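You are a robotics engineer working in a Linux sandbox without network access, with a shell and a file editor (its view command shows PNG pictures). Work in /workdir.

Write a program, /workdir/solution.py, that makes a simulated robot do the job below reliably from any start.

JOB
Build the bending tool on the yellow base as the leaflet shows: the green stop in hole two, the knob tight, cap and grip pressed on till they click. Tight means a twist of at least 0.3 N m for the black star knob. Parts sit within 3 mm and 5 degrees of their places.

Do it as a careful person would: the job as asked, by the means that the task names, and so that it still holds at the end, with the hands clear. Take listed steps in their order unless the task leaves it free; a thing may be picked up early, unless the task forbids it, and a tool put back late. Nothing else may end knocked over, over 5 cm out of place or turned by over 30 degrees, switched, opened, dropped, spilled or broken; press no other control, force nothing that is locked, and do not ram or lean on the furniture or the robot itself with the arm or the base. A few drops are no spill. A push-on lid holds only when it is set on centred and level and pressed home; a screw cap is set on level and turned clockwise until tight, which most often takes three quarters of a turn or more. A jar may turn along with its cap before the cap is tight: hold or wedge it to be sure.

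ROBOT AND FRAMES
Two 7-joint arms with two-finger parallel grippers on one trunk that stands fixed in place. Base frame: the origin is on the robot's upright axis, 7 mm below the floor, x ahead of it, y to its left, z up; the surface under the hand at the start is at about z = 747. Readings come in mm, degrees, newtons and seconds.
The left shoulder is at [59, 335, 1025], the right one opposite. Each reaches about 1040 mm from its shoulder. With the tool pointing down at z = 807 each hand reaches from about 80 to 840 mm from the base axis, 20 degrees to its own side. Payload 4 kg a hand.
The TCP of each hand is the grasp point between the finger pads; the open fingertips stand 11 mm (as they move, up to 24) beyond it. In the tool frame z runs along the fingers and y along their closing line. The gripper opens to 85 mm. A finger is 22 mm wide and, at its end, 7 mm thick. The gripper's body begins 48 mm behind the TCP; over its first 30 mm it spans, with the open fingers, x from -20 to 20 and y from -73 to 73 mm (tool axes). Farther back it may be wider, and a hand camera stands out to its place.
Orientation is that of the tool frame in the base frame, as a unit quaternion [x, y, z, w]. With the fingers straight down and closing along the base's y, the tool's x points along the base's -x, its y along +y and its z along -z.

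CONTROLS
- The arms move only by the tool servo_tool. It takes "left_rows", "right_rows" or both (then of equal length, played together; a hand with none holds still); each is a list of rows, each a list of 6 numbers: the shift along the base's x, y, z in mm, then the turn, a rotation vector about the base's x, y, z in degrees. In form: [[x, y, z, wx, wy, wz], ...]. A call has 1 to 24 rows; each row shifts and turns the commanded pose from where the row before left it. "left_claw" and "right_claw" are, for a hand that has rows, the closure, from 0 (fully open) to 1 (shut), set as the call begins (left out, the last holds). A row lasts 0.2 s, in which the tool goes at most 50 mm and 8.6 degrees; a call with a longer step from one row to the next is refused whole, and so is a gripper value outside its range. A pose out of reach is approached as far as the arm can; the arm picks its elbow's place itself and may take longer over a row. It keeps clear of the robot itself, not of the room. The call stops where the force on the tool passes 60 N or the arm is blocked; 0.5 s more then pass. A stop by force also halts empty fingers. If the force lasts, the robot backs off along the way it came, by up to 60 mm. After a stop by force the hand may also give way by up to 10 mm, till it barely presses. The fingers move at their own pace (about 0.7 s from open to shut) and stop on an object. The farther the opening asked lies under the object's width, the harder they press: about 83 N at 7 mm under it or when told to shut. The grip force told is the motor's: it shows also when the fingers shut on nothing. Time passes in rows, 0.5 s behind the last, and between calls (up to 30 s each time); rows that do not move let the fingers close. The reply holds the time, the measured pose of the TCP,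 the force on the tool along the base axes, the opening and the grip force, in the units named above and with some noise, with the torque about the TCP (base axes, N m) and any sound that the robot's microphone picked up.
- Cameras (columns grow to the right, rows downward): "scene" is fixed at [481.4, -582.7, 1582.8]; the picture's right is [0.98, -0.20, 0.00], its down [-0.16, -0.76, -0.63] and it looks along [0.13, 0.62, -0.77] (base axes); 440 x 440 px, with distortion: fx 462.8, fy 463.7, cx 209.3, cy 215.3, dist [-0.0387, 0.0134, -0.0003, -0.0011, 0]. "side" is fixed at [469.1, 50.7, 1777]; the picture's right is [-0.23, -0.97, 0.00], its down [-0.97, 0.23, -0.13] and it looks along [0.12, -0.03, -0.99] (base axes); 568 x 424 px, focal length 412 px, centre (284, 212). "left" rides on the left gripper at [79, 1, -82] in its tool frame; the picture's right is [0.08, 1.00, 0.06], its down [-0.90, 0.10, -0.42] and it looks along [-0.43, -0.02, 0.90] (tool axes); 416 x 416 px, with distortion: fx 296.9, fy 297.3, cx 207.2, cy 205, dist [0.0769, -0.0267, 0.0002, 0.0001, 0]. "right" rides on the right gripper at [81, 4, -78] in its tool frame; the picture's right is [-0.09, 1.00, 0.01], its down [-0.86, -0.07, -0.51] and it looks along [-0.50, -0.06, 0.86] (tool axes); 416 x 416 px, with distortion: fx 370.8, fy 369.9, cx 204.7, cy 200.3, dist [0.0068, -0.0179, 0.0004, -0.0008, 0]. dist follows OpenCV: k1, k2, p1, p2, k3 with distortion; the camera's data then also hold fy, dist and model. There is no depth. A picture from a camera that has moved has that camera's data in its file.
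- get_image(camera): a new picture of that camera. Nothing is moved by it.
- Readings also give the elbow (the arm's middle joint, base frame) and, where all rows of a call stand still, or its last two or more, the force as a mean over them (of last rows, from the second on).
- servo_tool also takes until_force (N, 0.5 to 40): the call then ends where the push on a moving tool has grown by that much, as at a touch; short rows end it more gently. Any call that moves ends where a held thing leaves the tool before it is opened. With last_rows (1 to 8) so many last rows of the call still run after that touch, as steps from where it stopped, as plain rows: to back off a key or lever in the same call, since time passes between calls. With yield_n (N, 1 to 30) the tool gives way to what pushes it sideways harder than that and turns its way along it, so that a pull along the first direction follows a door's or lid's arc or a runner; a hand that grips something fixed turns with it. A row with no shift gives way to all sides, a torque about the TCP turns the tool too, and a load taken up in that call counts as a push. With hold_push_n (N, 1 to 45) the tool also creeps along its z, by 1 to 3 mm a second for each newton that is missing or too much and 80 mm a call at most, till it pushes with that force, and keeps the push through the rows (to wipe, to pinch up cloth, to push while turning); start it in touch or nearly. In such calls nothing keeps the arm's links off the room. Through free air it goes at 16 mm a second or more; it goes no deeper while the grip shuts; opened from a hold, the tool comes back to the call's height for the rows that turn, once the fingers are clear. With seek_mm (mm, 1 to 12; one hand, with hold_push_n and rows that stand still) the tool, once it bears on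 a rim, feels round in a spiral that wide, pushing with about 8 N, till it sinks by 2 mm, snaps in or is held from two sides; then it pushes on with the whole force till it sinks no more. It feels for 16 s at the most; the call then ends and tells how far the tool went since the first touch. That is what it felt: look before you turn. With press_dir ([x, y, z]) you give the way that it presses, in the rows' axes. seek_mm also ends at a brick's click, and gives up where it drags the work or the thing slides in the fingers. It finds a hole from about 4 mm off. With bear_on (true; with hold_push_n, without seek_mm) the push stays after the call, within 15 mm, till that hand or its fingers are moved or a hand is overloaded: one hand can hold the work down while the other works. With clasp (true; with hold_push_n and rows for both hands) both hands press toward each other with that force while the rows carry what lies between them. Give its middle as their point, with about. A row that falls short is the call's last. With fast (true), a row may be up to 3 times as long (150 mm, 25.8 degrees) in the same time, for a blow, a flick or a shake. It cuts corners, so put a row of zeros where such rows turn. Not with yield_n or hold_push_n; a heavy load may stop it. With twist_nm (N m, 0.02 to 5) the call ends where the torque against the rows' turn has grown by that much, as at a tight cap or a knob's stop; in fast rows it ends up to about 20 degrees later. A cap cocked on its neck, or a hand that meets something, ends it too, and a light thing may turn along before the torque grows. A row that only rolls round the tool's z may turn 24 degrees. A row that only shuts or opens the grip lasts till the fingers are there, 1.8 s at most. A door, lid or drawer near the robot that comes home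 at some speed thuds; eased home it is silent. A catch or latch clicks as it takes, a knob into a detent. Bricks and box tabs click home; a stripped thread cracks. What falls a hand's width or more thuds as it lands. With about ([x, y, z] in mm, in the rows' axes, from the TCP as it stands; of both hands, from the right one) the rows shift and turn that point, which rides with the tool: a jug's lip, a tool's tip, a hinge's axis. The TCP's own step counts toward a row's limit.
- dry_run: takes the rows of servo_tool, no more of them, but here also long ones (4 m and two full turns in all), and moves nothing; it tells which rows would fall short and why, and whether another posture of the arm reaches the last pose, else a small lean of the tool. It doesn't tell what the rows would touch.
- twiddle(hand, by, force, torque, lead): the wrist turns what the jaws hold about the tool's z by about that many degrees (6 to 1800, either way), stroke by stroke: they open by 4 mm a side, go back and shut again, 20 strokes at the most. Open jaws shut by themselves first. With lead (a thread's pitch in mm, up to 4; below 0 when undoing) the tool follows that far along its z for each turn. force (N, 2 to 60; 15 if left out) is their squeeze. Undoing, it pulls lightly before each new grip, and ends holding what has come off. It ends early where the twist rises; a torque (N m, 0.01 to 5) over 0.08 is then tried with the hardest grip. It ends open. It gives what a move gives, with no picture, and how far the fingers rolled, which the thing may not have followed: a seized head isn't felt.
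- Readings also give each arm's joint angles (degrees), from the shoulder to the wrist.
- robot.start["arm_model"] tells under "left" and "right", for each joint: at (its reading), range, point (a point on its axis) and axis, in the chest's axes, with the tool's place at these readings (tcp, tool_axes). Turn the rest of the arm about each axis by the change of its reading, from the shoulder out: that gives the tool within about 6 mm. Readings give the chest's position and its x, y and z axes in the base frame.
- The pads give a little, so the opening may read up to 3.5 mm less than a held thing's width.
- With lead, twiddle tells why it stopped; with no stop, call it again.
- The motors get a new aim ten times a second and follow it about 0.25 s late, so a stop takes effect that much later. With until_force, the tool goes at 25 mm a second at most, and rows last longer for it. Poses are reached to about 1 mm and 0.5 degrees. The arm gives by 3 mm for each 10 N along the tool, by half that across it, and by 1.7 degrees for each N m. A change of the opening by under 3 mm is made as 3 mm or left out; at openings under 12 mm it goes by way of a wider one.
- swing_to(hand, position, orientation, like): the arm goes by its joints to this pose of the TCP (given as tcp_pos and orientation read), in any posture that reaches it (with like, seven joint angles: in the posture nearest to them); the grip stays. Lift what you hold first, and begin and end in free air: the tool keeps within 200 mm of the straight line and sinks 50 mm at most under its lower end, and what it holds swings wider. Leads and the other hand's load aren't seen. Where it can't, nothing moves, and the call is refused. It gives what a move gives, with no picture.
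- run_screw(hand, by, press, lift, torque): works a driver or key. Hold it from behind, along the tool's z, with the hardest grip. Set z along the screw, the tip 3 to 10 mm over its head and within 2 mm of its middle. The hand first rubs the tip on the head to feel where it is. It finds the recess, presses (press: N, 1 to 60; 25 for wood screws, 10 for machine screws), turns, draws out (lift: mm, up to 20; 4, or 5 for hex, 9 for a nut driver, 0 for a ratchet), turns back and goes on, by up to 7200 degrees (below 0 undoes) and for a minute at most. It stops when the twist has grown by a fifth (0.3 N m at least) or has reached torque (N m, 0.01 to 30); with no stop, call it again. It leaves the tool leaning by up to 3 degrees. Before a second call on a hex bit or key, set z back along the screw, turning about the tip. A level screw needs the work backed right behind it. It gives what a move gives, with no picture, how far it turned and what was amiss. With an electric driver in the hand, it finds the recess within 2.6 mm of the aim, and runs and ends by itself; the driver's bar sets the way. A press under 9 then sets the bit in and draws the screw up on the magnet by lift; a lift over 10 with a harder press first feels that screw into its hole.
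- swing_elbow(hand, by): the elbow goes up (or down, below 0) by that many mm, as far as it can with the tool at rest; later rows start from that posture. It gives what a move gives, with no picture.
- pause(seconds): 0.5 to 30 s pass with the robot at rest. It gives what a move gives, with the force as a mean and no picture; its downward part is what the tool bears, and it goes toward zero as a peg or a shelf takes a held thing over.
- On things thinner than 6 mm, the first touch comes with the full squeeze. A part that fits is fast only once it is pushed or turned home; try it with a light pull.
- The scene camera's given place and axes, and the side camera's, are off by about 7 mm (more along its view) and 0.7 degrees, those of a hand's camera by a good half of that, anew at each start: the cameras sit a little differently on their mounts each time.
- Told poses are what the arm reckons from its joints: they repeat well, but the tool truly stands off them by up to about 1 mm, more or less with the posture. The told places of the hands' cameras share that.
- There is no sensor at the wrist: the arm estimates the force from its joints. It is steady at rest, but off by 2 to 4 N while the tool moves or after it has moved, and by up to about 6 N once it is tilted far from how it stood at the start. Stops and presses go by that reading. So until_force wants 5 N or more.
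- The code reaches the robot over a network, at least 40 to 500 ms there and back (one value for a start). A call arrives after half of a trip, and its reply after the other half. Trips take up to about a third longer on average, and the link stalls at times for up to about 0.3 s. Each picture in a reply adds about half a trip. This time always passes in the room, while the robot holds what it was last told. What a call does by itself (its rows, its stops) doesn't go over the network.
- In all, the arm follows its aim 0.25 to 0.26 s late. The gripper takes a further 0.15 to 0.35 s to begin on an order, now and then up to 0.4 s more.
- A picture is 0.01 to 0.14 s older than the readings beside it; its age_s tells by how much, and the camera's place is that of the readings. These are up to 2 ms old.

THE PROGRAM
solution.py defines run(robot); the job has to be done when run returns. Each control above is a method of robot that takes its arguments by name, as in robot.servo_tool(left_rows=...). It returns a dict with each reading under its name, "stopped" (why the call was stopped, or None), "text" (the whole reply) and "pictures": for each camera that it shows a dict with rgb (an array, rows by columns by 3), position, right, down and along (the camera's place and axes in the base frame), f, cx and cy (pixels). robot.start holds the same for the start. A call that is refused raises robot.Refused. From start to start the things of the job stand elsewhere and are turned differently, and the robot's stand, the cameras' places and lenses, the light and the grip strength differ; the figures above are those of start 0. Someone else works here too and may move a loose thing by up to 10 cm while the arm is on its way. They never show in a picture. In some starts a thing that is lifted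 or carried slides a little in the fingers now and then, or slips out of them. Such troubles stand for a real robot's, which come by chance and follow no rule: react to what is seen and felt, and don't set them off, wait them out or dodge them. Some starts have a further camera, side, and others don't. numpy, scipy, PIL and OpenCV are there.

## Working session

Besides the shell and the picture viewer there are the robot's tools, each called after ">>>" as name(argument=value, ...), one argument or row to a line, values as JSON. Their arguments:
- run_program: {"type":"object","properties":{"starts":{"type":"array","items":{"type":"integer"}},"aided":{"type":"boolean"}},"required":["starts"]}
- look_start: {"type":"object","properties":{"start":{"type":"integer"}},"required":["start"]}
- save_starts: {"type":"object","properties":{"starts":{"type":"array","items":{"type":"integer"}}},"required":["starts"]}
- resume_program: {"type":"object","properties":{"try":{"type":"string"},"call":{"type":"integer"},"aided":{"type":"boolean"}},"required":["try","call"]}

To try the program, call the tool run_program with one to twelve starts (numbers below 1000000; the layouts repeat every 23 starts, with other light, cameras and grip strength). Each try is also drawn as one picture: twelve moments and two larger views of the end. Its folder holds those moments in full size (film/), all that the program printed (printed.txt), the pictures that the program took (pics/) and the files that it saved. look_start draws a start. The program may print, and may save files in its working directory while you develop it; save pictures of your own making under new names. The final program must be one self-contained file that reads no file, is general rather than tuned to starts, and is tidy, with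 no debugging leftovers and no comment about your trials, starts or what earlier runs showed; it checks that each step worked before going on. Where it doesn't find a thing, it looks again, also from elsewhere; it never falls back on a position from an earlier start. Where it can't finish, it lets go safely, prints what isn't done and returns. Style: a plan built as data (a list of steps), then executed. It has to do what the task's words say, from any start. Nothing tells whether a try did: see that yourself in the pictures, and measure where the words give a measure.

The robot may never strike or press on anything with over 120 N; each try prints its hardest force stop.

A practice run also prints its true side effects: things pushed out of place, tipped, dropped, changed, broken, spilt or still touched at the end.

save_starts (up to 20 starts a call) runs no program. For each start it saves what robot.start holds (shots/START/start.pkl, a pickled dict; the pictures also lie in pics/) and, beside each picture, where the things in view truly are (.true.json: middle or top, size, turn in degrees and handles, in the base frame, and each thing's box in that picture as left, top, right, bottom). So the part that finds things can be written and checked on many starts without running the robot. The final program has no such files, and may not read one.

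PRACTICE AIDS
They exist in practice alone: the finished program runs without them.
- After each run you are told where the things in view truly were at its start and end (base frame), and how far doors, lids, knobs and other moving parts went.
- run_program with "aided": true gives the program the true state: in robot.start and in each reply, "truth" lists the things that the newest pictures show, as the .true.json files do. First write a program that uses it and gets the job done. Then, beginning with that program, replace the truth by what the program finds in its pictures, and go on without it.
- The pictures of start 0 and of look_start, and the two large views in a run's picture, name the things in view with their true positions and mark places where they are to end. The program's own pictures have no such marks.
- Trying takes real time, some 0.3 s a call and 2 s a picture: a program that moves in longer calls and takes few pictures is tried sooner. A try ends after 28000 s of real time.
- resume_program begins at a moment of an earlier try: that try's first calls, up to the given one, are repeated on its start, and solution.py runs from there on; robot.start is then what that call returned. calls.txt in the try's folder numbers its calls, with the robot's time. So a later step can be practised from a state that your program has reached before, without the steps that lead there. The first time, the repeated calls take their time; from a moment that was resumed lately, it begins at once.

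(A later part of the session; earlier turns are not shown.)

```bash
cd /workdir && sed -n 1,420p src/i_job.py
```

```text
# ---------------------------------------------------------------- the job

class Step(NamedTuple):
    """A part, the thing that carries it, and its seat on that thing. entry is how far above the seat it
    meets its post or hole, lip where the fit gets close, proud where the hand leaves it; from there it
    slides home or the finish takes it there."""
    part: str
    on: str
    seat: np.ndarray
    entry: float
    lip: float
    proud: float = 0
    finish: str = ''


PLAN = [
    Step('ring', 'base', 20 * UP, entry=74.5, lip=54, proud=8),
    Step('lever', 'base', 28 * UP, entry=66.5, lip=46),
    Step('die', 'base', 50 * UP, entry=44.5, lip=24),
    Step('washer', 'base', 74 * UP, entry=20.5, lip=20.5),
    Step('knob', 'base', 80 * UP, entry=14.5, lip=13.5, proud=8.3, finish='screw'),
    Step('pin', 'lever', ROLLER_SEAT * X + 8 * UP, entry=14, lip=14),
    Step('roller', 'lever', ROLLER_SEAT * X + 25 * UP, entry=30, lip=20.5),
    Step('cap', 'lever', ROLLER_SEAT * X + 46 * UP, entry=9, lip=9, proud=1.3, finish='press'),
    Step('grip', 'lever', SPIGOT * X + LEVER_TOP * UP, entry=40, lip=40, proud=1.3, finish='press'),
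    Step('stop', 'base', HOLES[2] + 6 * UP, entry=14, lip=14),
    Step('lever', 'base', 28 * UP, entry=66.5, lip=46, finish='straighten'),
]
STEPS = {step.part: step for step in reversed(PLAN)}
ROUGH_BENCH = 742
TIGHT = 0.55
LEVER_DROOP = 0.9
POKES = [radius * heading(angle) for radius, count in ((0, 1), (0.9, 5), (1.8, 9), (2.8, 12))
         for angle in np.arange(count) * 360 / count]


class Job:
    """The two hands and what they know of the bench."""

    def __init__(self, robot):
        self.hands = {side: Hand(robot, side) for side in SIDES}
        self.hand = self.hands['left']
        self.things, self.lost, self.done, self.shunned = {}, {}, [], []
        self.clutter = None

    @property
    def base(self):
        return self.things['base']

    def others(self, *names):
        return [body for name, body in self.things.items() if name not in names]

    def room(self, *without):
        return Room(self.others(*without), self.base.pose.p[2])

    def seat(self, step, lift=0.0):
        carrier = self.things[step.on] if step.on in ('base', *self.done) else self.seated(STEPS[step.on])
        return Pose(carrier.point(step.seat + lift * UP), carrier.pose.R)

    def seated(self, step, lift=0.0):
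        return Body(step.part, self.seat(step, lift), self.base.scale)

    def height_on_seat(self, step):
        """How far above its seat the part is thought to be; infinite if it is elsewhere."""
        part = self.things.get(step.part)
        offset = self.seat(step).inv()(part.pose.p) if part else np.full(3, np.inf)
        return offset[2] if norm(offset[:2]) < 5 else np.inf

    def entered(self, step):
        return self.height_on_seat(step) < (step.lip - 2) * self.base.scale

    # ------------------------------------------------------------ getting about

    def travel(self, goal):
        for pose in plan_route(self.room(), self.hand, goal) if self.things else [goal]:
            self.hand.go(pose, 20 if self.hand.load else 45)

    def above(self, tool):
        """The lowest pose over this one in which the hand and its load are clear of everything."""
        room = self.room()
        poses = [tool.shifted(rise * UP) for rise in range(45, HOVER + 11, 15)]
        return next((pose for pose in poses if room.leeway(self.hand, pose) > 20), poses[-1])

    def park(self):
        self.travel(self.hand.parking)
        self.hand.unwind()

    def use(self, side):
        """Changes to this hand, parking the other."""
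        if side != self.hand.side:
            self.park()
            self.hand = self.hands[side]
        return self.hand

    # ------------------------------------------------------------ looking

    def survey(self, shift=0):
        """Views of the whole work area from above."""
        views, stations = [], [(550, 8), (620, 28), (800, 28)]
        for side in sorted(SIDES, key=lambda side: side != self.hand.side):
            hand = self.use(side)
            hand.open_to(85)
            for y, order in ((450, 1), (270, -1), (90, 1)):
                for x, lean in stations[::order]:
                    eye = np.array([x, y * SIDES[side] + 30 + shift, ROUGH_BENCH + 395])
                    axes = tool_axes(0, lean - abs(shift) / 6)
                    self.travel(Pose(eye - axes @ hand.camera.mount.p, axes))
                    views.append(hand.look())
        return views

    def look_at(self, spot, distances, side=None):
        """Views of the spot from different sides."""
        hand, views = self.use(side or self.hand.side), []
        hand.open_to(85)
        for distance in distances:
            pose = plan_view(self.room(), hand, spot, distance, views)
            if pose:
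                self.travel(pose)
                views.append(hand.look())
        return views

    def nearest_side(self, spot):
        return min(SIDES, key=lambda side: abs(spot[1] - 335 * SIDES[side]) - 150 * (side == self.hand.side))

    def take_stock(self):
        """Measures the base, and with it the cameras; then finds all the rest."""
        self.use('right')
        for shift in (0, 50, -50):
            views = self.survey(shift)
            spot = spot_base(views, ROUGH_BENCH + PLATE)
            foot = Pose(spot - PLATE * UP, turn(-90 * UP))
            self.things = {'base': Body('base', foot, 1.0), 'leaflet': Body('leaflet', foot @ Pose(140 * Y, turn(60 * X)), 1.0)}
            close = [view for side in (self.hand.side, *set(SIDES) - {self.hand.side})
                     for view in self.look_at(spot, (330, 270, 270, 250), side)]
            base = measure_base(spot, views + close)
            if base:
                self.things = {'base': base, 'leaflet': find_leaflet(views, base)}
                self.things.update(find_things(USUAL_WAYS, views + close, base, self.others()))
                self.clutter = (edginess(views, base.pose.p[2]) > 0.3) & ~ndimage.binary_dilation(cells_under(self.others()), iterations=12)
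                log('base', base.pose.p, base.pose.yaw, base.scale, *[f"{n} {getattr(b, 'score', 0):.2f}" for n, b in self.things.items()])  # DEV
                keep('stock', self, views + close)  # DEV
                return
        raise Setback('the yellow base was not found')

    def search(self, name):
        """Looks for a part that is lost: near where it was last, then all over the bench."""
        spot, step = self.lost.pop(name, None), STEPS[name]
        looks = [lambda shift=shift: self.survey(shift) for shift in (25, -40)]
        if (spot is None or norm((spot - self.seated(step).middle)[:2]) < 40) and self.inspect(step) < np.inf:
            return
        self.lost.pop(name, None)
        if spot is not None:
            spot = np.r_[spot[:2], self.base.pose.p[2]]
            looks.insert(0, lambda: self.look_at(spot, (360, 330, 330, 300)))
        for look in looks:
            views = look()
            keep('search_' + name, self, views)  # DEV
            found = find_things({name: USUAL_WAYS[name] + TUMBLED_WAYS.get(name, [])}, views, self.base, self.others())
            if found:
                log('found', name, found[name].pose.p, angle_between(found[name].pose.axis, UP), found[name].score, off(found[name]))  # DEV
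                return self.things.update(found)
        raise Setback(f'the {name} was not found')

    def lose(self, name):
        self.lost[name] = self.things.pop(name).middle

    def locate(self, name):
        """Takes a close look at a loose part, searching for it if it isn't where it was."""
        for _ in range(3):
            if name not in self.things:
                self.search(name)
            if self.height_on_seat(STEPS[name]) < np.inf:
                return
            views = self.look_at(self.things[name].middle, (300, 270, 270) if name == 'lever' else (230, 230))
            part, share = fit_loose(self.things[name], views)
            log('locate', name, part.pose.p, part.pose.p - self.things[name].pose.p, share, edge_scores(part, views), off(part))  # DEV
            keep('locate_' + name, self, views, part)  # DEV
            if share > 0.4:
                sunk = self.base.pose.p[2] - part.skin[:, 2].min()
                self.things[name] = part.at(part.pose.shifted(sunk * UP * (sunk > -1.5 and name != 'lever')))
                return
            self.lose(name)
        raise Setback(f'the {name} could not be made out')

    def follow_lever(self, views, angle=0, shift=np.zeros(3)):
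        """Measures how the fitted lever is turned on the post, from a guess at the angle; shift is how far
        off the views show the base. Tells whether the views show the lever well enough."""
        lever = self.things['lever']
        blinds = self.others('lever', 'leaflet') + ([self.hand.carried()] if self.hand.load else [])
        guess = lever.at(lever.pose.turned(angle * UP, lever.pose.p).shifted(shift))
        seen, share = fit(guess, views, (0.1, 0.1, 0.1), (0, 0, 5), blinds, (12, 6, 4, 2.5), Pose(guess.pose.p))
        plain = share > 0.4 and max(view.sees(seen) for view in views) > 0.3
        log('   lever', angle, wrap(seen.pose.yaw - self.base.pose.yaw), seen.pose.p - guess.pose.p, share, plain, off(seen))  # DEV
        keep('follow', self, views, seen)  # DEV
        if plain:
            self.turn_lever(seen.pose.yaw - lever.pose.yaw)
        return plain

    def measure_lever(self):
        """Looks at the fitted lever; gives how far it is turned from where it should point."""
        for distances in ((300, 270), (360, 330, 300)):
            views = self.look_at(self.things['lever'].middle, distances)
            if self.follow_lever(views, reddest_turn(self.things['lever'], views)):
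                return wrap(self.things['lever'].pose.yaw - self.base.pose.yaw)
        raise Setback('the lever cannot be made out on its post')

    def turn_lever(self, angle):
        """Notes that the fitted lever has turned, with all that is on it."""
        riders = [step.part for step in PLAN if step.on == 'lever' and self.height_on_seat(step) < np.inf]
        for name in ['lever', *riders]:
            self.things[name] = self.things[name].at(self.things[name].pose.turned(angle * UP, self.base.pose.p))

    def inspect(self, step):
        """Looks at the seat; gives how far above it the part is, infinite if it isn't there."""
        name, size = step.part, self.base.scale
        views = self.look_at(self.seated(step).middle, (300, 270) if name == 'lever' else (240, 240))
        if step.on in self.done:
            self.follow_lever(views, reddest_turn(self.things['lever'], views))
        part, lifts = self.seated(step), np.arange(0, step.entry * size, 1.5)[:, None] * UP
        yaws, droops, tilt = ROUND[:5] if name == 'knob' else ONCE, ONCE, 0
        if name == 'lever':
            yaws, droops, tilt = reddest_turn(part, views, lifts[::5]) + np.arange(-8, 8.1, 0.8), range(1, 15, 2), 2
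        guesses = [part.at(part.pose @ Pose(R=turn(yaw * UP) @ turn(droop * Y))) for yaw in yaws for droop in droops]
        scores = np.array([edge_scores(guess, views, lifts) - lifts[:, 2] / 1000 for guess in guesses])
        which, lift = np.unravel_index(scores.argmax(), scores.shape)
        seen, share = fit(guesses[which].at(guesses[which].pose.shifted(lifts[lift])), views, (1, 1, 3), (tilt, tilt, 5),
                          self.others(name, 'leaflet'), (7, 5, 3, 2.5))
        log('inspect', name, seen.pose.p - part.pose.p, wrap(seen.pose.yaw - self.base.pose.yaw), scores.max(), share, off(seen))  # DEV
        keep('inspect_' + name, self, views, seen)  # DEV
        self.things[name] = seen
        height = self.height_on_seat(step) if share > 0.4 else np.inf
        if height == np.inf:
            self.lose(name)
        elif height < 2.5:
            droop = Pose(0.3 * UP, turn(wrap(seen.pose.yaw - part.pose.yaw) * UP) @ turn(LEVER_DROOP * Y * (name == 'lever')))
            self.things[name] = part.at(part.pose @ droop)
        return height

    # ------------------------------------------------------------ handling

    def take_hold(self, name, transfer):
        """Comes down on the part, keeping it in sight, and shuts the fingers on it."""
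        hand, part = self.use(transfer.side), self.things[name]
        self.shunned.append((hand.side, part.pose @ transfer.hold))
        self.travel((part.pose @ transfer.hold).shifted(HOVER * UP))
        hand.open_to(transfer.width + 2 * FINGER_GAP)
        yaw = 2 * (name in ('lever', 'knob') or abs(part.pose.axis[2]) < 0.9)
        for lift, reaches in ((45, (12, 7, 4, 2.5)), (15, (6, 4, 2.5))):
            hand.go((part.pose @ transfer.hold).shifted(lift * UP), 5, until_force=12)
            view = hand.look()
            seen, share = fit(part, [view], (3, 3, 0), (0, 0, yaw), self.others(name), reaches, Pose(part.middle))
            log('   track', lift, seen.pose.p - part.pose.p, wrap(seen.pose.yaw - part.pose.yaw), share, off(seen))  # DEV
            keep('track_' + name, self, [view], seen)  # DEV
            if share < 0.3:
                self.lose(name)
                raise Setback(f'the {name} is no longer where it was')
            self.things[name] = part = seen
        short = hand.lower(part.pose @ transfer.hold)
        if short > 2.5:
            raise Setback(f'the fingers met something on their way to the {name}')
        hand.open_to(transfer.width - 3.5 if name == 'grip' else 0)
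        view = hand.look()
        if abs(hand.opening - transfer.width + 1) > 4:
            raise Setback(f'the fingers did not close on the {name}')
        seen, share = fit(part, [view], (2, 2, 0), (0, 0, yaw), self.others(name), frame=Pose(part.middle))
        log('   shut', short, hand.opening, transfer.width, hand.reading('grip_force'), seen.pose.p - part.pose.p, share, off(seen))  # DEV
        keep('shut_' + name, self, [view], seen)  # DEV
        hand.load = self.things.pop(name).at(view.tool.inv() @ seen.pose)
        hand.bias, hand.sounds = self.slide(view)[0], ''
        self.shunned.pop()

    def lift(self):
        """Lifts the load clear. Where the shoulder can't raise it, it is first drawn a little nearer."""
        hand, start = self.hand, self.hand.aim
        for pull in (0, 20, 40, 55):
            hand.move(drawn_in(hand.side, start, 25, pull), 4.6, until_force=25)
            if hand.tool.p[2] > start.p[2] + 17 or hand.touched:
                break
            log('HEAVY', pull, hand.tool.p - start.p, hand.reading('ft_force'))  # DEV
        if hand.touched:
            raise Setback(f'the {hand.load.name} does not come free')
        hand.go(self.above(hand.aim.shifted(-25 * UP)), 4.6, until_force=20)
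        hand.aim = hand.tool

    def pick(self, name, transfer):
        self.take_hold(name, transfer)
        self.lift()
        self.check_hold(self.hand.look())

    def slide(self, view):
        """How far the load seems to have slid along the pads, across the line of sight; the direction of
        that; and the share of the load's edges found there."""
        held = self.hand.carried(view.tool)
        sightline = view.tool @ Pose(15 * UP, turn(swing(UP, 15 * UP - self.hand.camera.mount.p)))
        across, slides = sightline.R[:, 0], np.arange(-9, 9.1, 0.5)
        best = slides[np.argmax(edge_scores(held, [view], slides[:, None] * across) - np.abs(slides) / 50)]
        seen, share = fit(held.at(held.pose.shifted(best * across)), [view], (2, 0.2, 0), reaches=(4, 3, 2.5), frame=sightline)
        return (seen.pose.p - held.pose.p) @ across, across, share

    def check_hold(self, view):
        """Sees whether the load still sits in the fingers as it did; a slide is taken to be up or down."""
        hand = self.hand
        slide, across, share = self.slide(view)
        slide -= hand.bias
        log('   hold', slide, hand.bias, share, hand.opening, hand.reading('ft_force')[2], off(hand.carried(view.tool), view.tool.R))  # DEV
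        keep('hold_' + hand.load.name, self, [view], hand.carried(view.tool.shifted((slide + hand.bias) * across)))  # DEV
        if share < 0.2 or not hand.laden or abs(slide) > max(1.2, 9 * abs(across[2])):
            raise Setback(f'the {hand.load.name} has slipped in the fingers')
        if abs(slide) > 1.2:
            log('   SLID')  # DEV
            hand.load = hand.load.at(hand.load.pose.shifted(slide / across[2] * view.tool.R[2]))

    def free_places(self, part, lying):
        """Some poses for the part on the bare bench, clear of the things and of the finished tool."""
        name, places = part.name, []
        taken = cells_under(self.others(name) + [self.seated(step) for step in PLAN])
        space = CELL * np.minimum(ndimage.distance_transform_edt(~taken), ndimage.distance_transform_edt(~self.clutter) + 10)
        spots = [self.base.pose([x, y, 0]) for x in range(-300, 301, 30) for y in range(-250, 81, 30)]
        tilt, yaws, wanted = 0, ONCE, 20
        if name == 'lever':
            tilt, yaws, wanted = LYING[name], range(0, 360, 20), 250
        elif lying and name in LYING:
            tilt, yaws, wanted = LYING[name], range(0, 360, 60), 36
        for spot, yaw in itertools.product(sorted(spots, key=lambda spot: norm(spot - part.middle)), yaws):
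            place = laid(name, part.scale, tilt, yaw, spot)
            cells = np.rint((place.skin[::9, :2] - AREA[0, 0]) / CELL).astype(int)
            if self.base.pose.inv()(place.skin)[:, 1].min() > -290 and cells.min() >= 0 and space[tuple(cells.T)].min() > 40:
                places.append(place.pose)
        return places[::len(places) // wanted + 1]

    def plan_fitting(self, step, part):
        """How to take the part to its seat once the steps before this one are done."""
        earlier = list(itertools.takewhile(lambda other: other is not step, PLAN))
        bodies = self.others(step.part, *(other.part for other in earlier)) + [self.seated(other) for other in earlier]
        return plan_transfer(Room(bodies, self.base.pose.p[2]), part, [self.seat(step, step.proud)], step.entry + 25,
                             GRASPS[step.part], self.shunned)

    def plan_aside(self, step):
        """How to lay the part down where it is in nobody's way and can be fitted from."""
        part = self.things[step.part]
        return plan_transfer(self.room(part.name), part, self.free_places(part, part.pose.axis[2] < 0.9), HOVER,
                             GRASPS[part.name] + MAKESHIFT_GRASPS.get(part.name, []), self.shunned,
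                             lambda place: self.plan_fitting(step, part.at(place)).cost + norm(place.p - part.pose.p) / 1000)

    def set_aside(self, step, needed=False):
        """Lays the part down elsewhere, if that is needed or makes fitting it much easier."""
        direct = np.inf if needed else self.plan_fitting(step, self.things[step.part]).cost
        transfer = self.plan_aside(step) if direct > 2.2 else Transfer()
        if transfer.cost + 0.8 < direct:
            log('aside', step.part, direct, describe(transfer, self.things[step.part]))  # DEV
            self.pick(step.part, transfer)
            self.put_down(transfer.target)
            self.locate(step.part)
        elif needed:
            raise Setback(f'the {step.part} is in the way and cannot be set aside')

    def put_down(self, target):
        hand, goal = self.hand, target @ self.hand.load.pose.inv()
        self.travel(goal.shifted(HOVER * UP))
        hand.go(goal.shifted(20 * UP), 5, until_force=12)
        if hand.lower(goal.shifted(-3 * UP)) > 12:
            raise Setback(f'something is in the way of putting the {hand.load.name} down')
        self.release()

    def release(self):
        """Lets go of the load, if any, and draws the hand up."""
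        hand = self.hand
        if hand.load:
            self.things[hand.load.name] = hand.carried()
        hand.let_go()
        hand.go(self.above(hand.aim), 5, until_force=20)

    # ------------------------------------------------------------ fitting

    def sight(self, step, spin):
        """Looks at the load over its seat; gives the tool's pose for having it rest there."""
        hand = self.hand
        view = hand.look()
        self.check_hold(view)
        seen, share = fit(self.base, [view], (1, 1, 1), others=self.others('base', 'leaflet') + [hand.carried()])
        shift = seen.pose.p - self.base.pose.p
        log('   sight', shift, share, view.sees(self.base))  # DEV
        shift *= view.sees(self.base) > 0.35 and share > 0.3 and norm(shift) < 3
        if step.on == 'lever':
            self.follow_lever([view], 0, shift)
        return self.seat(step, step.proud).shifted(shift) @ spin @ hand.load.pose.inv()

    def insert(self, step, target):
        """Lowers the load onto its seat."""
        hand, spin = self.hand, self.seat(step, step.proud).inv() @ target
        entry = (step.entry - step.proud) * self.base.scale
        goal = target @ hand.load.pose.inv()
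        self.shunned.append((hand.side, goal))
        self.travel(goal.shifted((entry + 25) * UP))
        for lift in (10, 4):
            goal = self.sight(step, spin)
            hand.move(goal.shifted((entry + lift) * target.axis), 3, until_force=8)
        if step.part == 'grip':
            goal = self.feel_down(goal, target.axis, entry - 14, 7)
            hand.open_to(0)
        self.feel_down(goal, target.axis, 0, max(min(8, 0.6 * entry), (step.lip - step.proud - 12) * self.base.scale))
        self.shunned.pop()

    def feel_down(self, goal, axis, height, slack):
        """Gets down along the axis to this height over the goal, feeling about for the way in where the load
        is held up; gives the goal as it was felt to be."""
        hand = self.hand
        for count, poke in enumerate(POKES):
            if count:
                hand.move(hand.aim.shifted(2 * UP), 10)
                hand.move(goal.shifted(poke + (hand.aim.p[2] - goal.p[2]) * axis), 10)
            short = hand.lower(goal.shifted(poke + (height - 3) * axis), force=min(8 + count, 14)) - 3
            log('   poke', count, short, hand.tool.p - goal.p, hand.reading('ft_force'))  # DEV
            if short < slack:
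                return goal.shifted(poke)
        raise Setback(f'the {hand.load.name} would not go down onto its seat')

    def hold_in_place(self, name):
```

```bash
cd /workdir && sed -n 420,640p src/i_job.py; cat src/f_arm.py
```

```text
    def hold_in_place(self, name):
        """Takes hold of a part that is on the tool."""
        part = self.things[name]
        transfer = plan_transfer(self.room(name), part, [part.pose], 0, GRASPS[name], self.shunned)
        if not transfer.side:
            raise Setback(f'neither hand can take hold of the {name}')
        log('in place', name, describe(transfer, part))  # DEV
        self.take_hold(name, transfer)

    def push_heel(self, depth):
        """Pushes the lever down behind the post, which frees its bore from the load of its long end."""
        plan = plan_push(self.room('lever'), self.things['lever'], depth, self.shunned)
        if not plan:
            raise Setback('neither hand can push the lever down')
        hand, tool = self.use(plan[0]), plan[1]
        self.travel(tool.shifted(60 * UP))
        hand.open_to(0)
        hand.go(tool.shifted(10 * UP), 5, until_force=12)
        short = hand.lower(tool.shifted(-(depth + 12) * UP), force=40)
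        log('   heel', depth, short - 12, hand.tool.p - tool.p, hand.reading('ft_force'), plan[0], tool.yaw, angle_between(tool.axis, -UP))  # DEV

    def settle(self, step):
        """Sees that the part is on its seat, pushing it down if it has stuck on the way."""
        for _ in range(3):
            height = self.inspect(step)
            if height < 2.5:
                return
            if not self.entered(step):
                break
            if step.part == 'lever':
                self.push_heel(height)
            else:
                self.hold_in_place(step.part)
                self.hand.lower(self.hand.aim.shifted((step.proud - height - 5) * UP), force=25)
            self.release()
        raise Setback(f'the {step.part} does not sit on its seat')

    def press(self, step):
        """Presses the part harder and harder until it clicks."""
        if not self.hand.load:
            self.hold_in_place(step.part)
            self.hand.open_to(0)
        hand = self.hand
        for force in (12, 22, 30, 36, 41, 45):
            if 'snap' not in hand.sounds:
                hand.push_down(force)
                log('   press', force, hand.tool.p, hand.reading('ft_force'), hand.sounds.split())  # DEV
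        for _ in range(4):
            if 'snap' not in hand.sounds:
                hand.send([[0, 0, -1, 0, 0, 0]])
                log('   press+', hand.tool.p, hand.reading('ft_force'), hand.sounds.split())  # DEV
        hand.push_down(1)
        self.release()
        if 'snap' not in hand.sounds:
            raise Setback(f'the {step.part} did not click')

    def screw(self, step):
        """Turns the knob down its thread, stroke by stroke, until it is tight."""
        if self.hand.load:
            self.release()
        travel = self.inspect(step)
        plan = self.entered(step) and plan_stroke(self.room('knob'), self.things['knob'], self.shunned)
        if not plan:
            raise Setback('the knob does not sit where a hand can turn it')
        hand, (start, stroke), centre = self.use(plan[0]), plan[1:], self.things['knob'].pose.p
        log('   stroke', plan[0], stroke, start.yaw, angle_between(start.axis, -UP))  # DEV
        width = GRASPS['knob'][0].width * self.base.scale
        self.travel(start.shifted(40 * UP))
        idle = hand.twist(12)
        for turned in range(0, 9 * 360, stroke):
            hand.open_to(width + 5 + 2 * FINGER_GAP)
            if turned:
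                hand.send(rows_along(helix(hand.tool, centre, -stroke)))
                hand.aim = hand.tool
            hand.go(start.shifted(-min(PITCH * turned / 360, travel) * UP), 4, until_force=10)
            hand.open_to(0)
            log('   shut', hand.tool.p - start.p, hand.opening, hand.reading('ft_force'))  # DEV
            if abs(hand.opening - width - 1) > 5:
                raise Setback('the fingers did not close on the knob')
            if self.tighten(centre, stroke, idle):
                hand.open_to(width + 5)
                return self.release()
        raise Setback('the knob did not get tight')

    def tighten(self, centre, stroke, idle):
        """Makes one stroke, little by little once the knob resists; tells whether it has come tight."""
        hand, start, twists = self.hand, self.hand.tool, [0, 0]
        for _ in range(40):
            left = stroke - (wrap(start.yaw - hand.tool.yaw - 90) + 90)
            if max(twists[-2:]) > 0.2:
                hand.send(rows_along(helix(hand.tool, centre, 4)))
                twists.append(hand.twist() - idle)
                log('   twist', left, twists[-1], hand.tool.p - start.p, hand.opening, hand.reading('ft_force'))  # DEV
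            elif left < 2 or hand.send(rows_along(helix(hand.tool, centre, left)), twist_nm=0.45):
                break
            else:
                twists.append(0.45)
            if min(twists[-2:]) > TIGHT:
                return True
        return False

    def straighten(self, step):
        """Swings the lever by its grip until it points as in the leaflet."""
        for tolerance in (0.5, 0.6, 0.8, 1.0):
            askew = self.measure_lever()
            log('askew', askew)  # DEV
            if abs(askew) < tolerance:
                return
            self.hold_in_place('grip')
            hand, grip = self.hand, self.hand.carried()
            for angle in np.linspace(0, -askew, int(abs(askew) / 8) + 2)[1:]:
                spot = grip.pose.turned(angle * UP, self.base.pose.p).p
                hand.go(hand.aim.shifted((spot - hand.carried(hand.aim).pose.p) * [1, 1, 0]), 4, until_force=15)
            self.turn_lever(-askew)
            self.release()
        raise Setback('the lever does not point as it should')

    def make_way(self):
        """Sets aside the loose parts that the lever would meet or shut in."""
        outline = cKDTree(self.seated(STEPS['lever']).skin[:, :2])
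        for later in PLAN:
            if later.part in self.things and later.part not in ('lever', *self.done):
                if outline.query(self.things[later.part].skin[:, :2])[0].min() < 100:
                    self.locate(later.part)
                    self.set_aside(later, needed=outline.query(self.things[later.part].skin[:, :2])[0].min() < 8)

    def bring(self, step):
        """Takes the part from where it lies to its seat."""
        if step.part == 'lever':
            self.make_way()
        if step.on == 'lever':
            self.measure_lever()
        self.locate(step.part)
        self.set_aside(step)
        transfer = self.plan_fitting(step, self.things[step.part])
        if not transfer.side:
            raise Setback(f'neither hand can take the {step.part} to its seat')
        log('fit', step.part, describe(transfer, self.things[step.part]))  # DEV
        self.pick(step.part, transfer)
        self.insert(step, transfer.target)

    def carry_out(self, step):
        mark(self, step)  # DEV
        for name in [*self.lost, step.part]:
            if name not in self.things:
                self.search(name)
        if not self.entered(step):
            self.bring(step)
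        if step.finish:
            getattr(self, step.finish)(step)
        elif self.hand.load:
            self.release()
        if step.part not in self.done:
            self.settle(step)
        self.done.append(step.part)

    def lay_down_load(self):
        hand, room = self.hand, self.room()
        hold = hand.load.pose.inv()
        places = self.free_places(hand.carried(), angle_between(hold.axis, -UP) > 40)
        targets = [place @ Pose(R=turn(spin * UP)) for place in places for spin in (ONCE if hand.load.name == 'lever' else ANY_SIDE)]
        _, target = cheapest([(effort(hand.side, target @ hold, HOVER, self.shunned) + norm(target.p - hand.aim.p) / 500, target)
                              for target in targets],
                             lambda target: room.crowding((target @ hold).shifted(5 * UP), hand.opening))
        if not target:
            raise Setback(f'there is no place to lay the {hand.load.name} down')
        self.lift()
        self.put_down(target)

    def recover(self):
        """After a setback: gets the hand empty and clear."""
        hand = self.hand
        hand.rest()
        hand.aim = hand.tool
        if hand.laden:
            self.attempt(self.lay_down_load)
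        if hand.laden:
            self.attempt(hand.lower, hand.aim.shifted((self.base.pose.p[2] - hand.aim.p[2]) * UP))
        elif hand.load:
            self.lost[hand.load.name], hand.load = hand.carried().middle, None
        self.attempt(self.release)
        self.attempt(self.travel, hand.parking)
        self.attempt(hand.unwind)

    def attempt(self, action, *arguments):
        """Tells whether the action went through; prints why if it didn't."""
        try:
            action(*arguments)
        except Exception as setback:
            print(setback)
            log('SETBACK', setback, '' if isinstance(setback, Setback) else traceback.format_exc())  # DEV
            return False
        return True

    def insist(self, action, *arguments):
        for _ in range(6):
            if self.attempt(action, *arguments):
                return True
            self.recover()
        return False


def run(robot):
    job = Job(robot)
    if job.attempt(job.take_stock):
        for step in PLAN:
            if not job.insist(job.carry_out, step):
                break
    job.attempt(job.park)
    undone = [f'{step.finish or "fit"} the {step.part}' for step in PLAN[len(job.done):]]
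    print('Not done: ' + ', '.join(undone) if undone else 'The bending tool is built.')


# ---------------------------------------------------------------- arms

SIDES = {'left': 1, 'right': -1}
SHOULDERS = {side: np.array([59, 335 * sign, 1025]) for side, sign in SIDES.items()}
UPPER_ARM, FOREARM, WRIST = 421, 314.4, 309.5
PARKED_JOINTS = [-50, 20, -28, 85, 10, 78, 0]
FINGER_GAP = 5


class Setback(Exception):
    """A step did not go as planned."""


def tool_axes(facing, lean=0):
    """Fingers down, the camera on the side toward facing, the fingers leaning toward that side."""
    return turn(heading(facing - 90) * lean) @ turn(facing * UP) @ np.diag([1., -1, -1])


def posture(side, tool):
    """Roughly, at this pose of the tool: the arm's stretch, its upper arm's slope, its wrist's twist, bend and roll."""
    span = tool.p - WRIST * tool.axis - SHOULDERS[side]
    stretch, ahead = norm(span), unit(span)
    outward = unit([-span[1], span[0], 0]) * SIDES[side]
    aside = unit(unit(UP - ahead * ahead[2]) + 0.27 * outward)
    along = min((UPPER_ARM ** 2 - FOREARM ** 2 + stretch ** 2) / (2 * stretch), UPPER_ARM - 1)
    elbow = along * ahead + np.sqrt(UPPER_ARM ** 2 - along ** 2) * aside
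    forearm = unit(span - elbow)
    fold = unit(forearm * (elbow @ forearm) - elbow) @ unit(tool.axis - forearm * (tool.axis @ forearm))
    twist, bend = np.degrees(np.arccos(np.clip([fold, forearm @ tool.axis], -1, 1)))
    slope = np.degrees(np.arcsin(ahead[2]) + np.arccos(along / UPPER_ARM))
    return stretch, slope, twist, bend, bearing(forearm @ tool.R)


def strain(side, tool):
    """0 for a pose that is easy for the arm, 1 at the edge of what it can do, infinite beyond."""
    stretch, slope, twist, bend, roll = posture(side, tool)
    worst = max(0, (stretch - 660) / 68, (360 - stretch) / 70, (slope - 74) / 16, (twist - 50) / 55,
                (40 - bend) / 22, (bend - 90) / 20, (abs(roll) - 70) / 75)
    return worst ** 2 if worst <= 1 else np.inf


def way(side, start, goal, pace=45, roll=None):
    """Poses along the straight way, a row apart; the wrist rolls the way round that its range allows."""
    leans = [swing(-UP, pose.axis) for pose in (start, goal)]
    first, last = (bearing(turn(-lean) @ pose.R[:, 0]) for lean, pose in zip(leans, (start, goal)))
    tipping = norm(leans[1] - leans[0])

    def spun(spin):
        count = int(max(norm(goal.p - start.p) / pace, (np.hypot(tipping, spin) + tipping / 2) / 8.4)) + 1
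        return [Pose(start.p + t * (goal.p - start.p),
                     turn(leans[0] + t * (leans[1] - leans[0])) @ tool_axes(first + t * spin))
                for t in np.linspace(0, 1, count + 1)]

    poses = spun(wrap(last - first))
    rolls = ([] if roll is None else [roll]) + [posture(side, pose)[-1] for pose in poses]
    laps = round((rolls[-1] - rolls[0] - wrap(np.diff(rolls)).sum()) / 360)
    return spun(wrap(last - first) + 360 * laps) if laps else poses


def rows_along(poses):
    return [[*(b.p - a.p), *turn_vector(b.R @ a.R.T)] for a, b in zip(poses, poses[1:])]


class Hand:
    """An arm with its gripper and camera; load is the part that it holds, in the tool frame."""

    def __init__(self, robot, side):
        self.robot, self.side, self.reply = robot, side, robot.start
        self.aim, self.load, self.bias, self.sounds = self.tool, None, 0, ''
        self.camera = Camera(robot.start['pictures'].get(side) or self.picture(), self.tool)
        self.parking = Pose([430, 560 * SIDES[side], 1060], tool_axes(30 * SIDES[side]))

    def reading(self, name):
        return np.array(self.reply[f'{self.side}_{name}'], float)

    @property
    def tool(self):
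        return Pose(self.reading('tcp_pos'), Rotation.from_quat(self.reading('orientation')).as_matrix())

    @property
    def opening(self):
        return float(self.reading('gripper_width'))

    @property
    def roll(self):
        return -SIDES[self.side] * self.reading('joint angles')[6]

    @property
    def touched(self):
        return 'as much as was asked' in (self.reply['stopped'] or '')

    @property
    def laden(self):
        return bool(self.load) and self.reading('grip_force') > 1.5 and self.opening > 5

    def carried(self, tool=None):
        return self.load.at((tool or self.tool) @ self.load.pose)

    def note(self, reply):
        self.reply = reply
        self.sounds += f" {reply.get('heard') or ''}"

    def picture(self):
        return self.robot.get_image(camera=self.side)['pictures'][self.side]

    def look(self):
        self.rest()
        return View(self.picture(), self.camera, self.opening)

    def rest(self, seconds=0.5):
        self.note(self.robot.pause(seconds=seconds))

    def twist(self, samples=6):
        """The mean torque about the upright."""
        total = 0
        for _ in range(samples):
            self.rest()
            total += self.reading('torque')[2]
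        return total / samples

    def send(self, rows, **options):
        """Plays the rows; tells whether they ran to their end."""
        for first in range(0, len(rows), 24):
            options[f'{self.side}_rows'] = np.array(rows[first:first + 24], float).tolist()
            self.note(self.robot.servo_tool(**options))
            if self.reply['stopped'] or 'out of reach' in self.reply['text']:
                self.aim = self.tool
                return False
        return True

    def move(self, goal, pace, **options):
        """Goes straight to the goal, more slowly if the arm can't keep up; tells whether it touched nothing."""
        start, line = self.aim, unit(goal.p - self.aim.p)
        ended = self.send(rows_along(way(self.side, start, goal, pace, self.roll)), **options)
        if ended:
            self.aim = goal
        elif self.touched:
            self.aim = Pose(start.p + line * (line @ (self.tool.p - start.p)), self.tool.R)
        elif 'was blocked;' in self.reply['text'] and pace > 4 and norm(self.reading('ft_force')) < 15:
            return self.move(goal, pace / 3, **options)
        else:
            raise Setback(f"the {self.side} hand was stopped ({self.reply['stopped'] or 'out of reach'})")
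        return ended

    def go(self, goal, pace=45, **options):
        """Moves through free air, and learns how far the arm sags from its aim."""
        if not self.move(goal, pace, **options):
            raise Setback(f'the {self.side} hand touched something')
        tool = self.tool
        self.aim = Pose((goal.p + tool.p) / 2, turn(turn_vector(tool.R @ goal.R.T) / 2) @ goal.R)

    def lower(self, goal, force=8):
        """Goes down to the goal or until it touches, and eases off; gives how far above the goal it got."""
        self.move(goal, 2, until_force=force)
        reached = self.tool.p[2]
        if reached > self.aim.p[2] + 1:
            self.move(self.aim.shifted((reached - self.aim.p[2]) * UP), 10)
        return reached - goal.p[2]

    def push_down(self, force):
        self.send(np.zeros((6, 6)), hold_push_n=force, press_dir=[0, 0, -1])
        self.aim = self.tool

    def unwind(self):
        """From free air: parks the arm in its usual posture if it has wound itself up at the shoulder."""
        joints = self.reading('joint angles')
        if joints[1] < 0 or np.abs(joints - PARKED_JOINTS).max() > 45:
            log('UNWIND', self.side, joints)  # DEV
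            self.note(self.robot.swing_to(hand=self.side, position=self.parking.p.tolist(), like=PARKED_JOINTS,
                                          orientation=Rotation.from_matrix(self.parking.R).as_quat().tolist()))
            self.aim = self.tool
        log('   parked', self.side, self.reading('joint angles'))  # DEV

    def open_to(self, opening):
        self.send(np.zeros((1, 6)), **{f'{self.side}_claw': float(np.clip(1 - opening / 85, 0, 1))})

    def let_go(self):
        self.open_to(self.opening + 2 * FINGER_GAP)
        self.aim, self.load = self.tool, None
```

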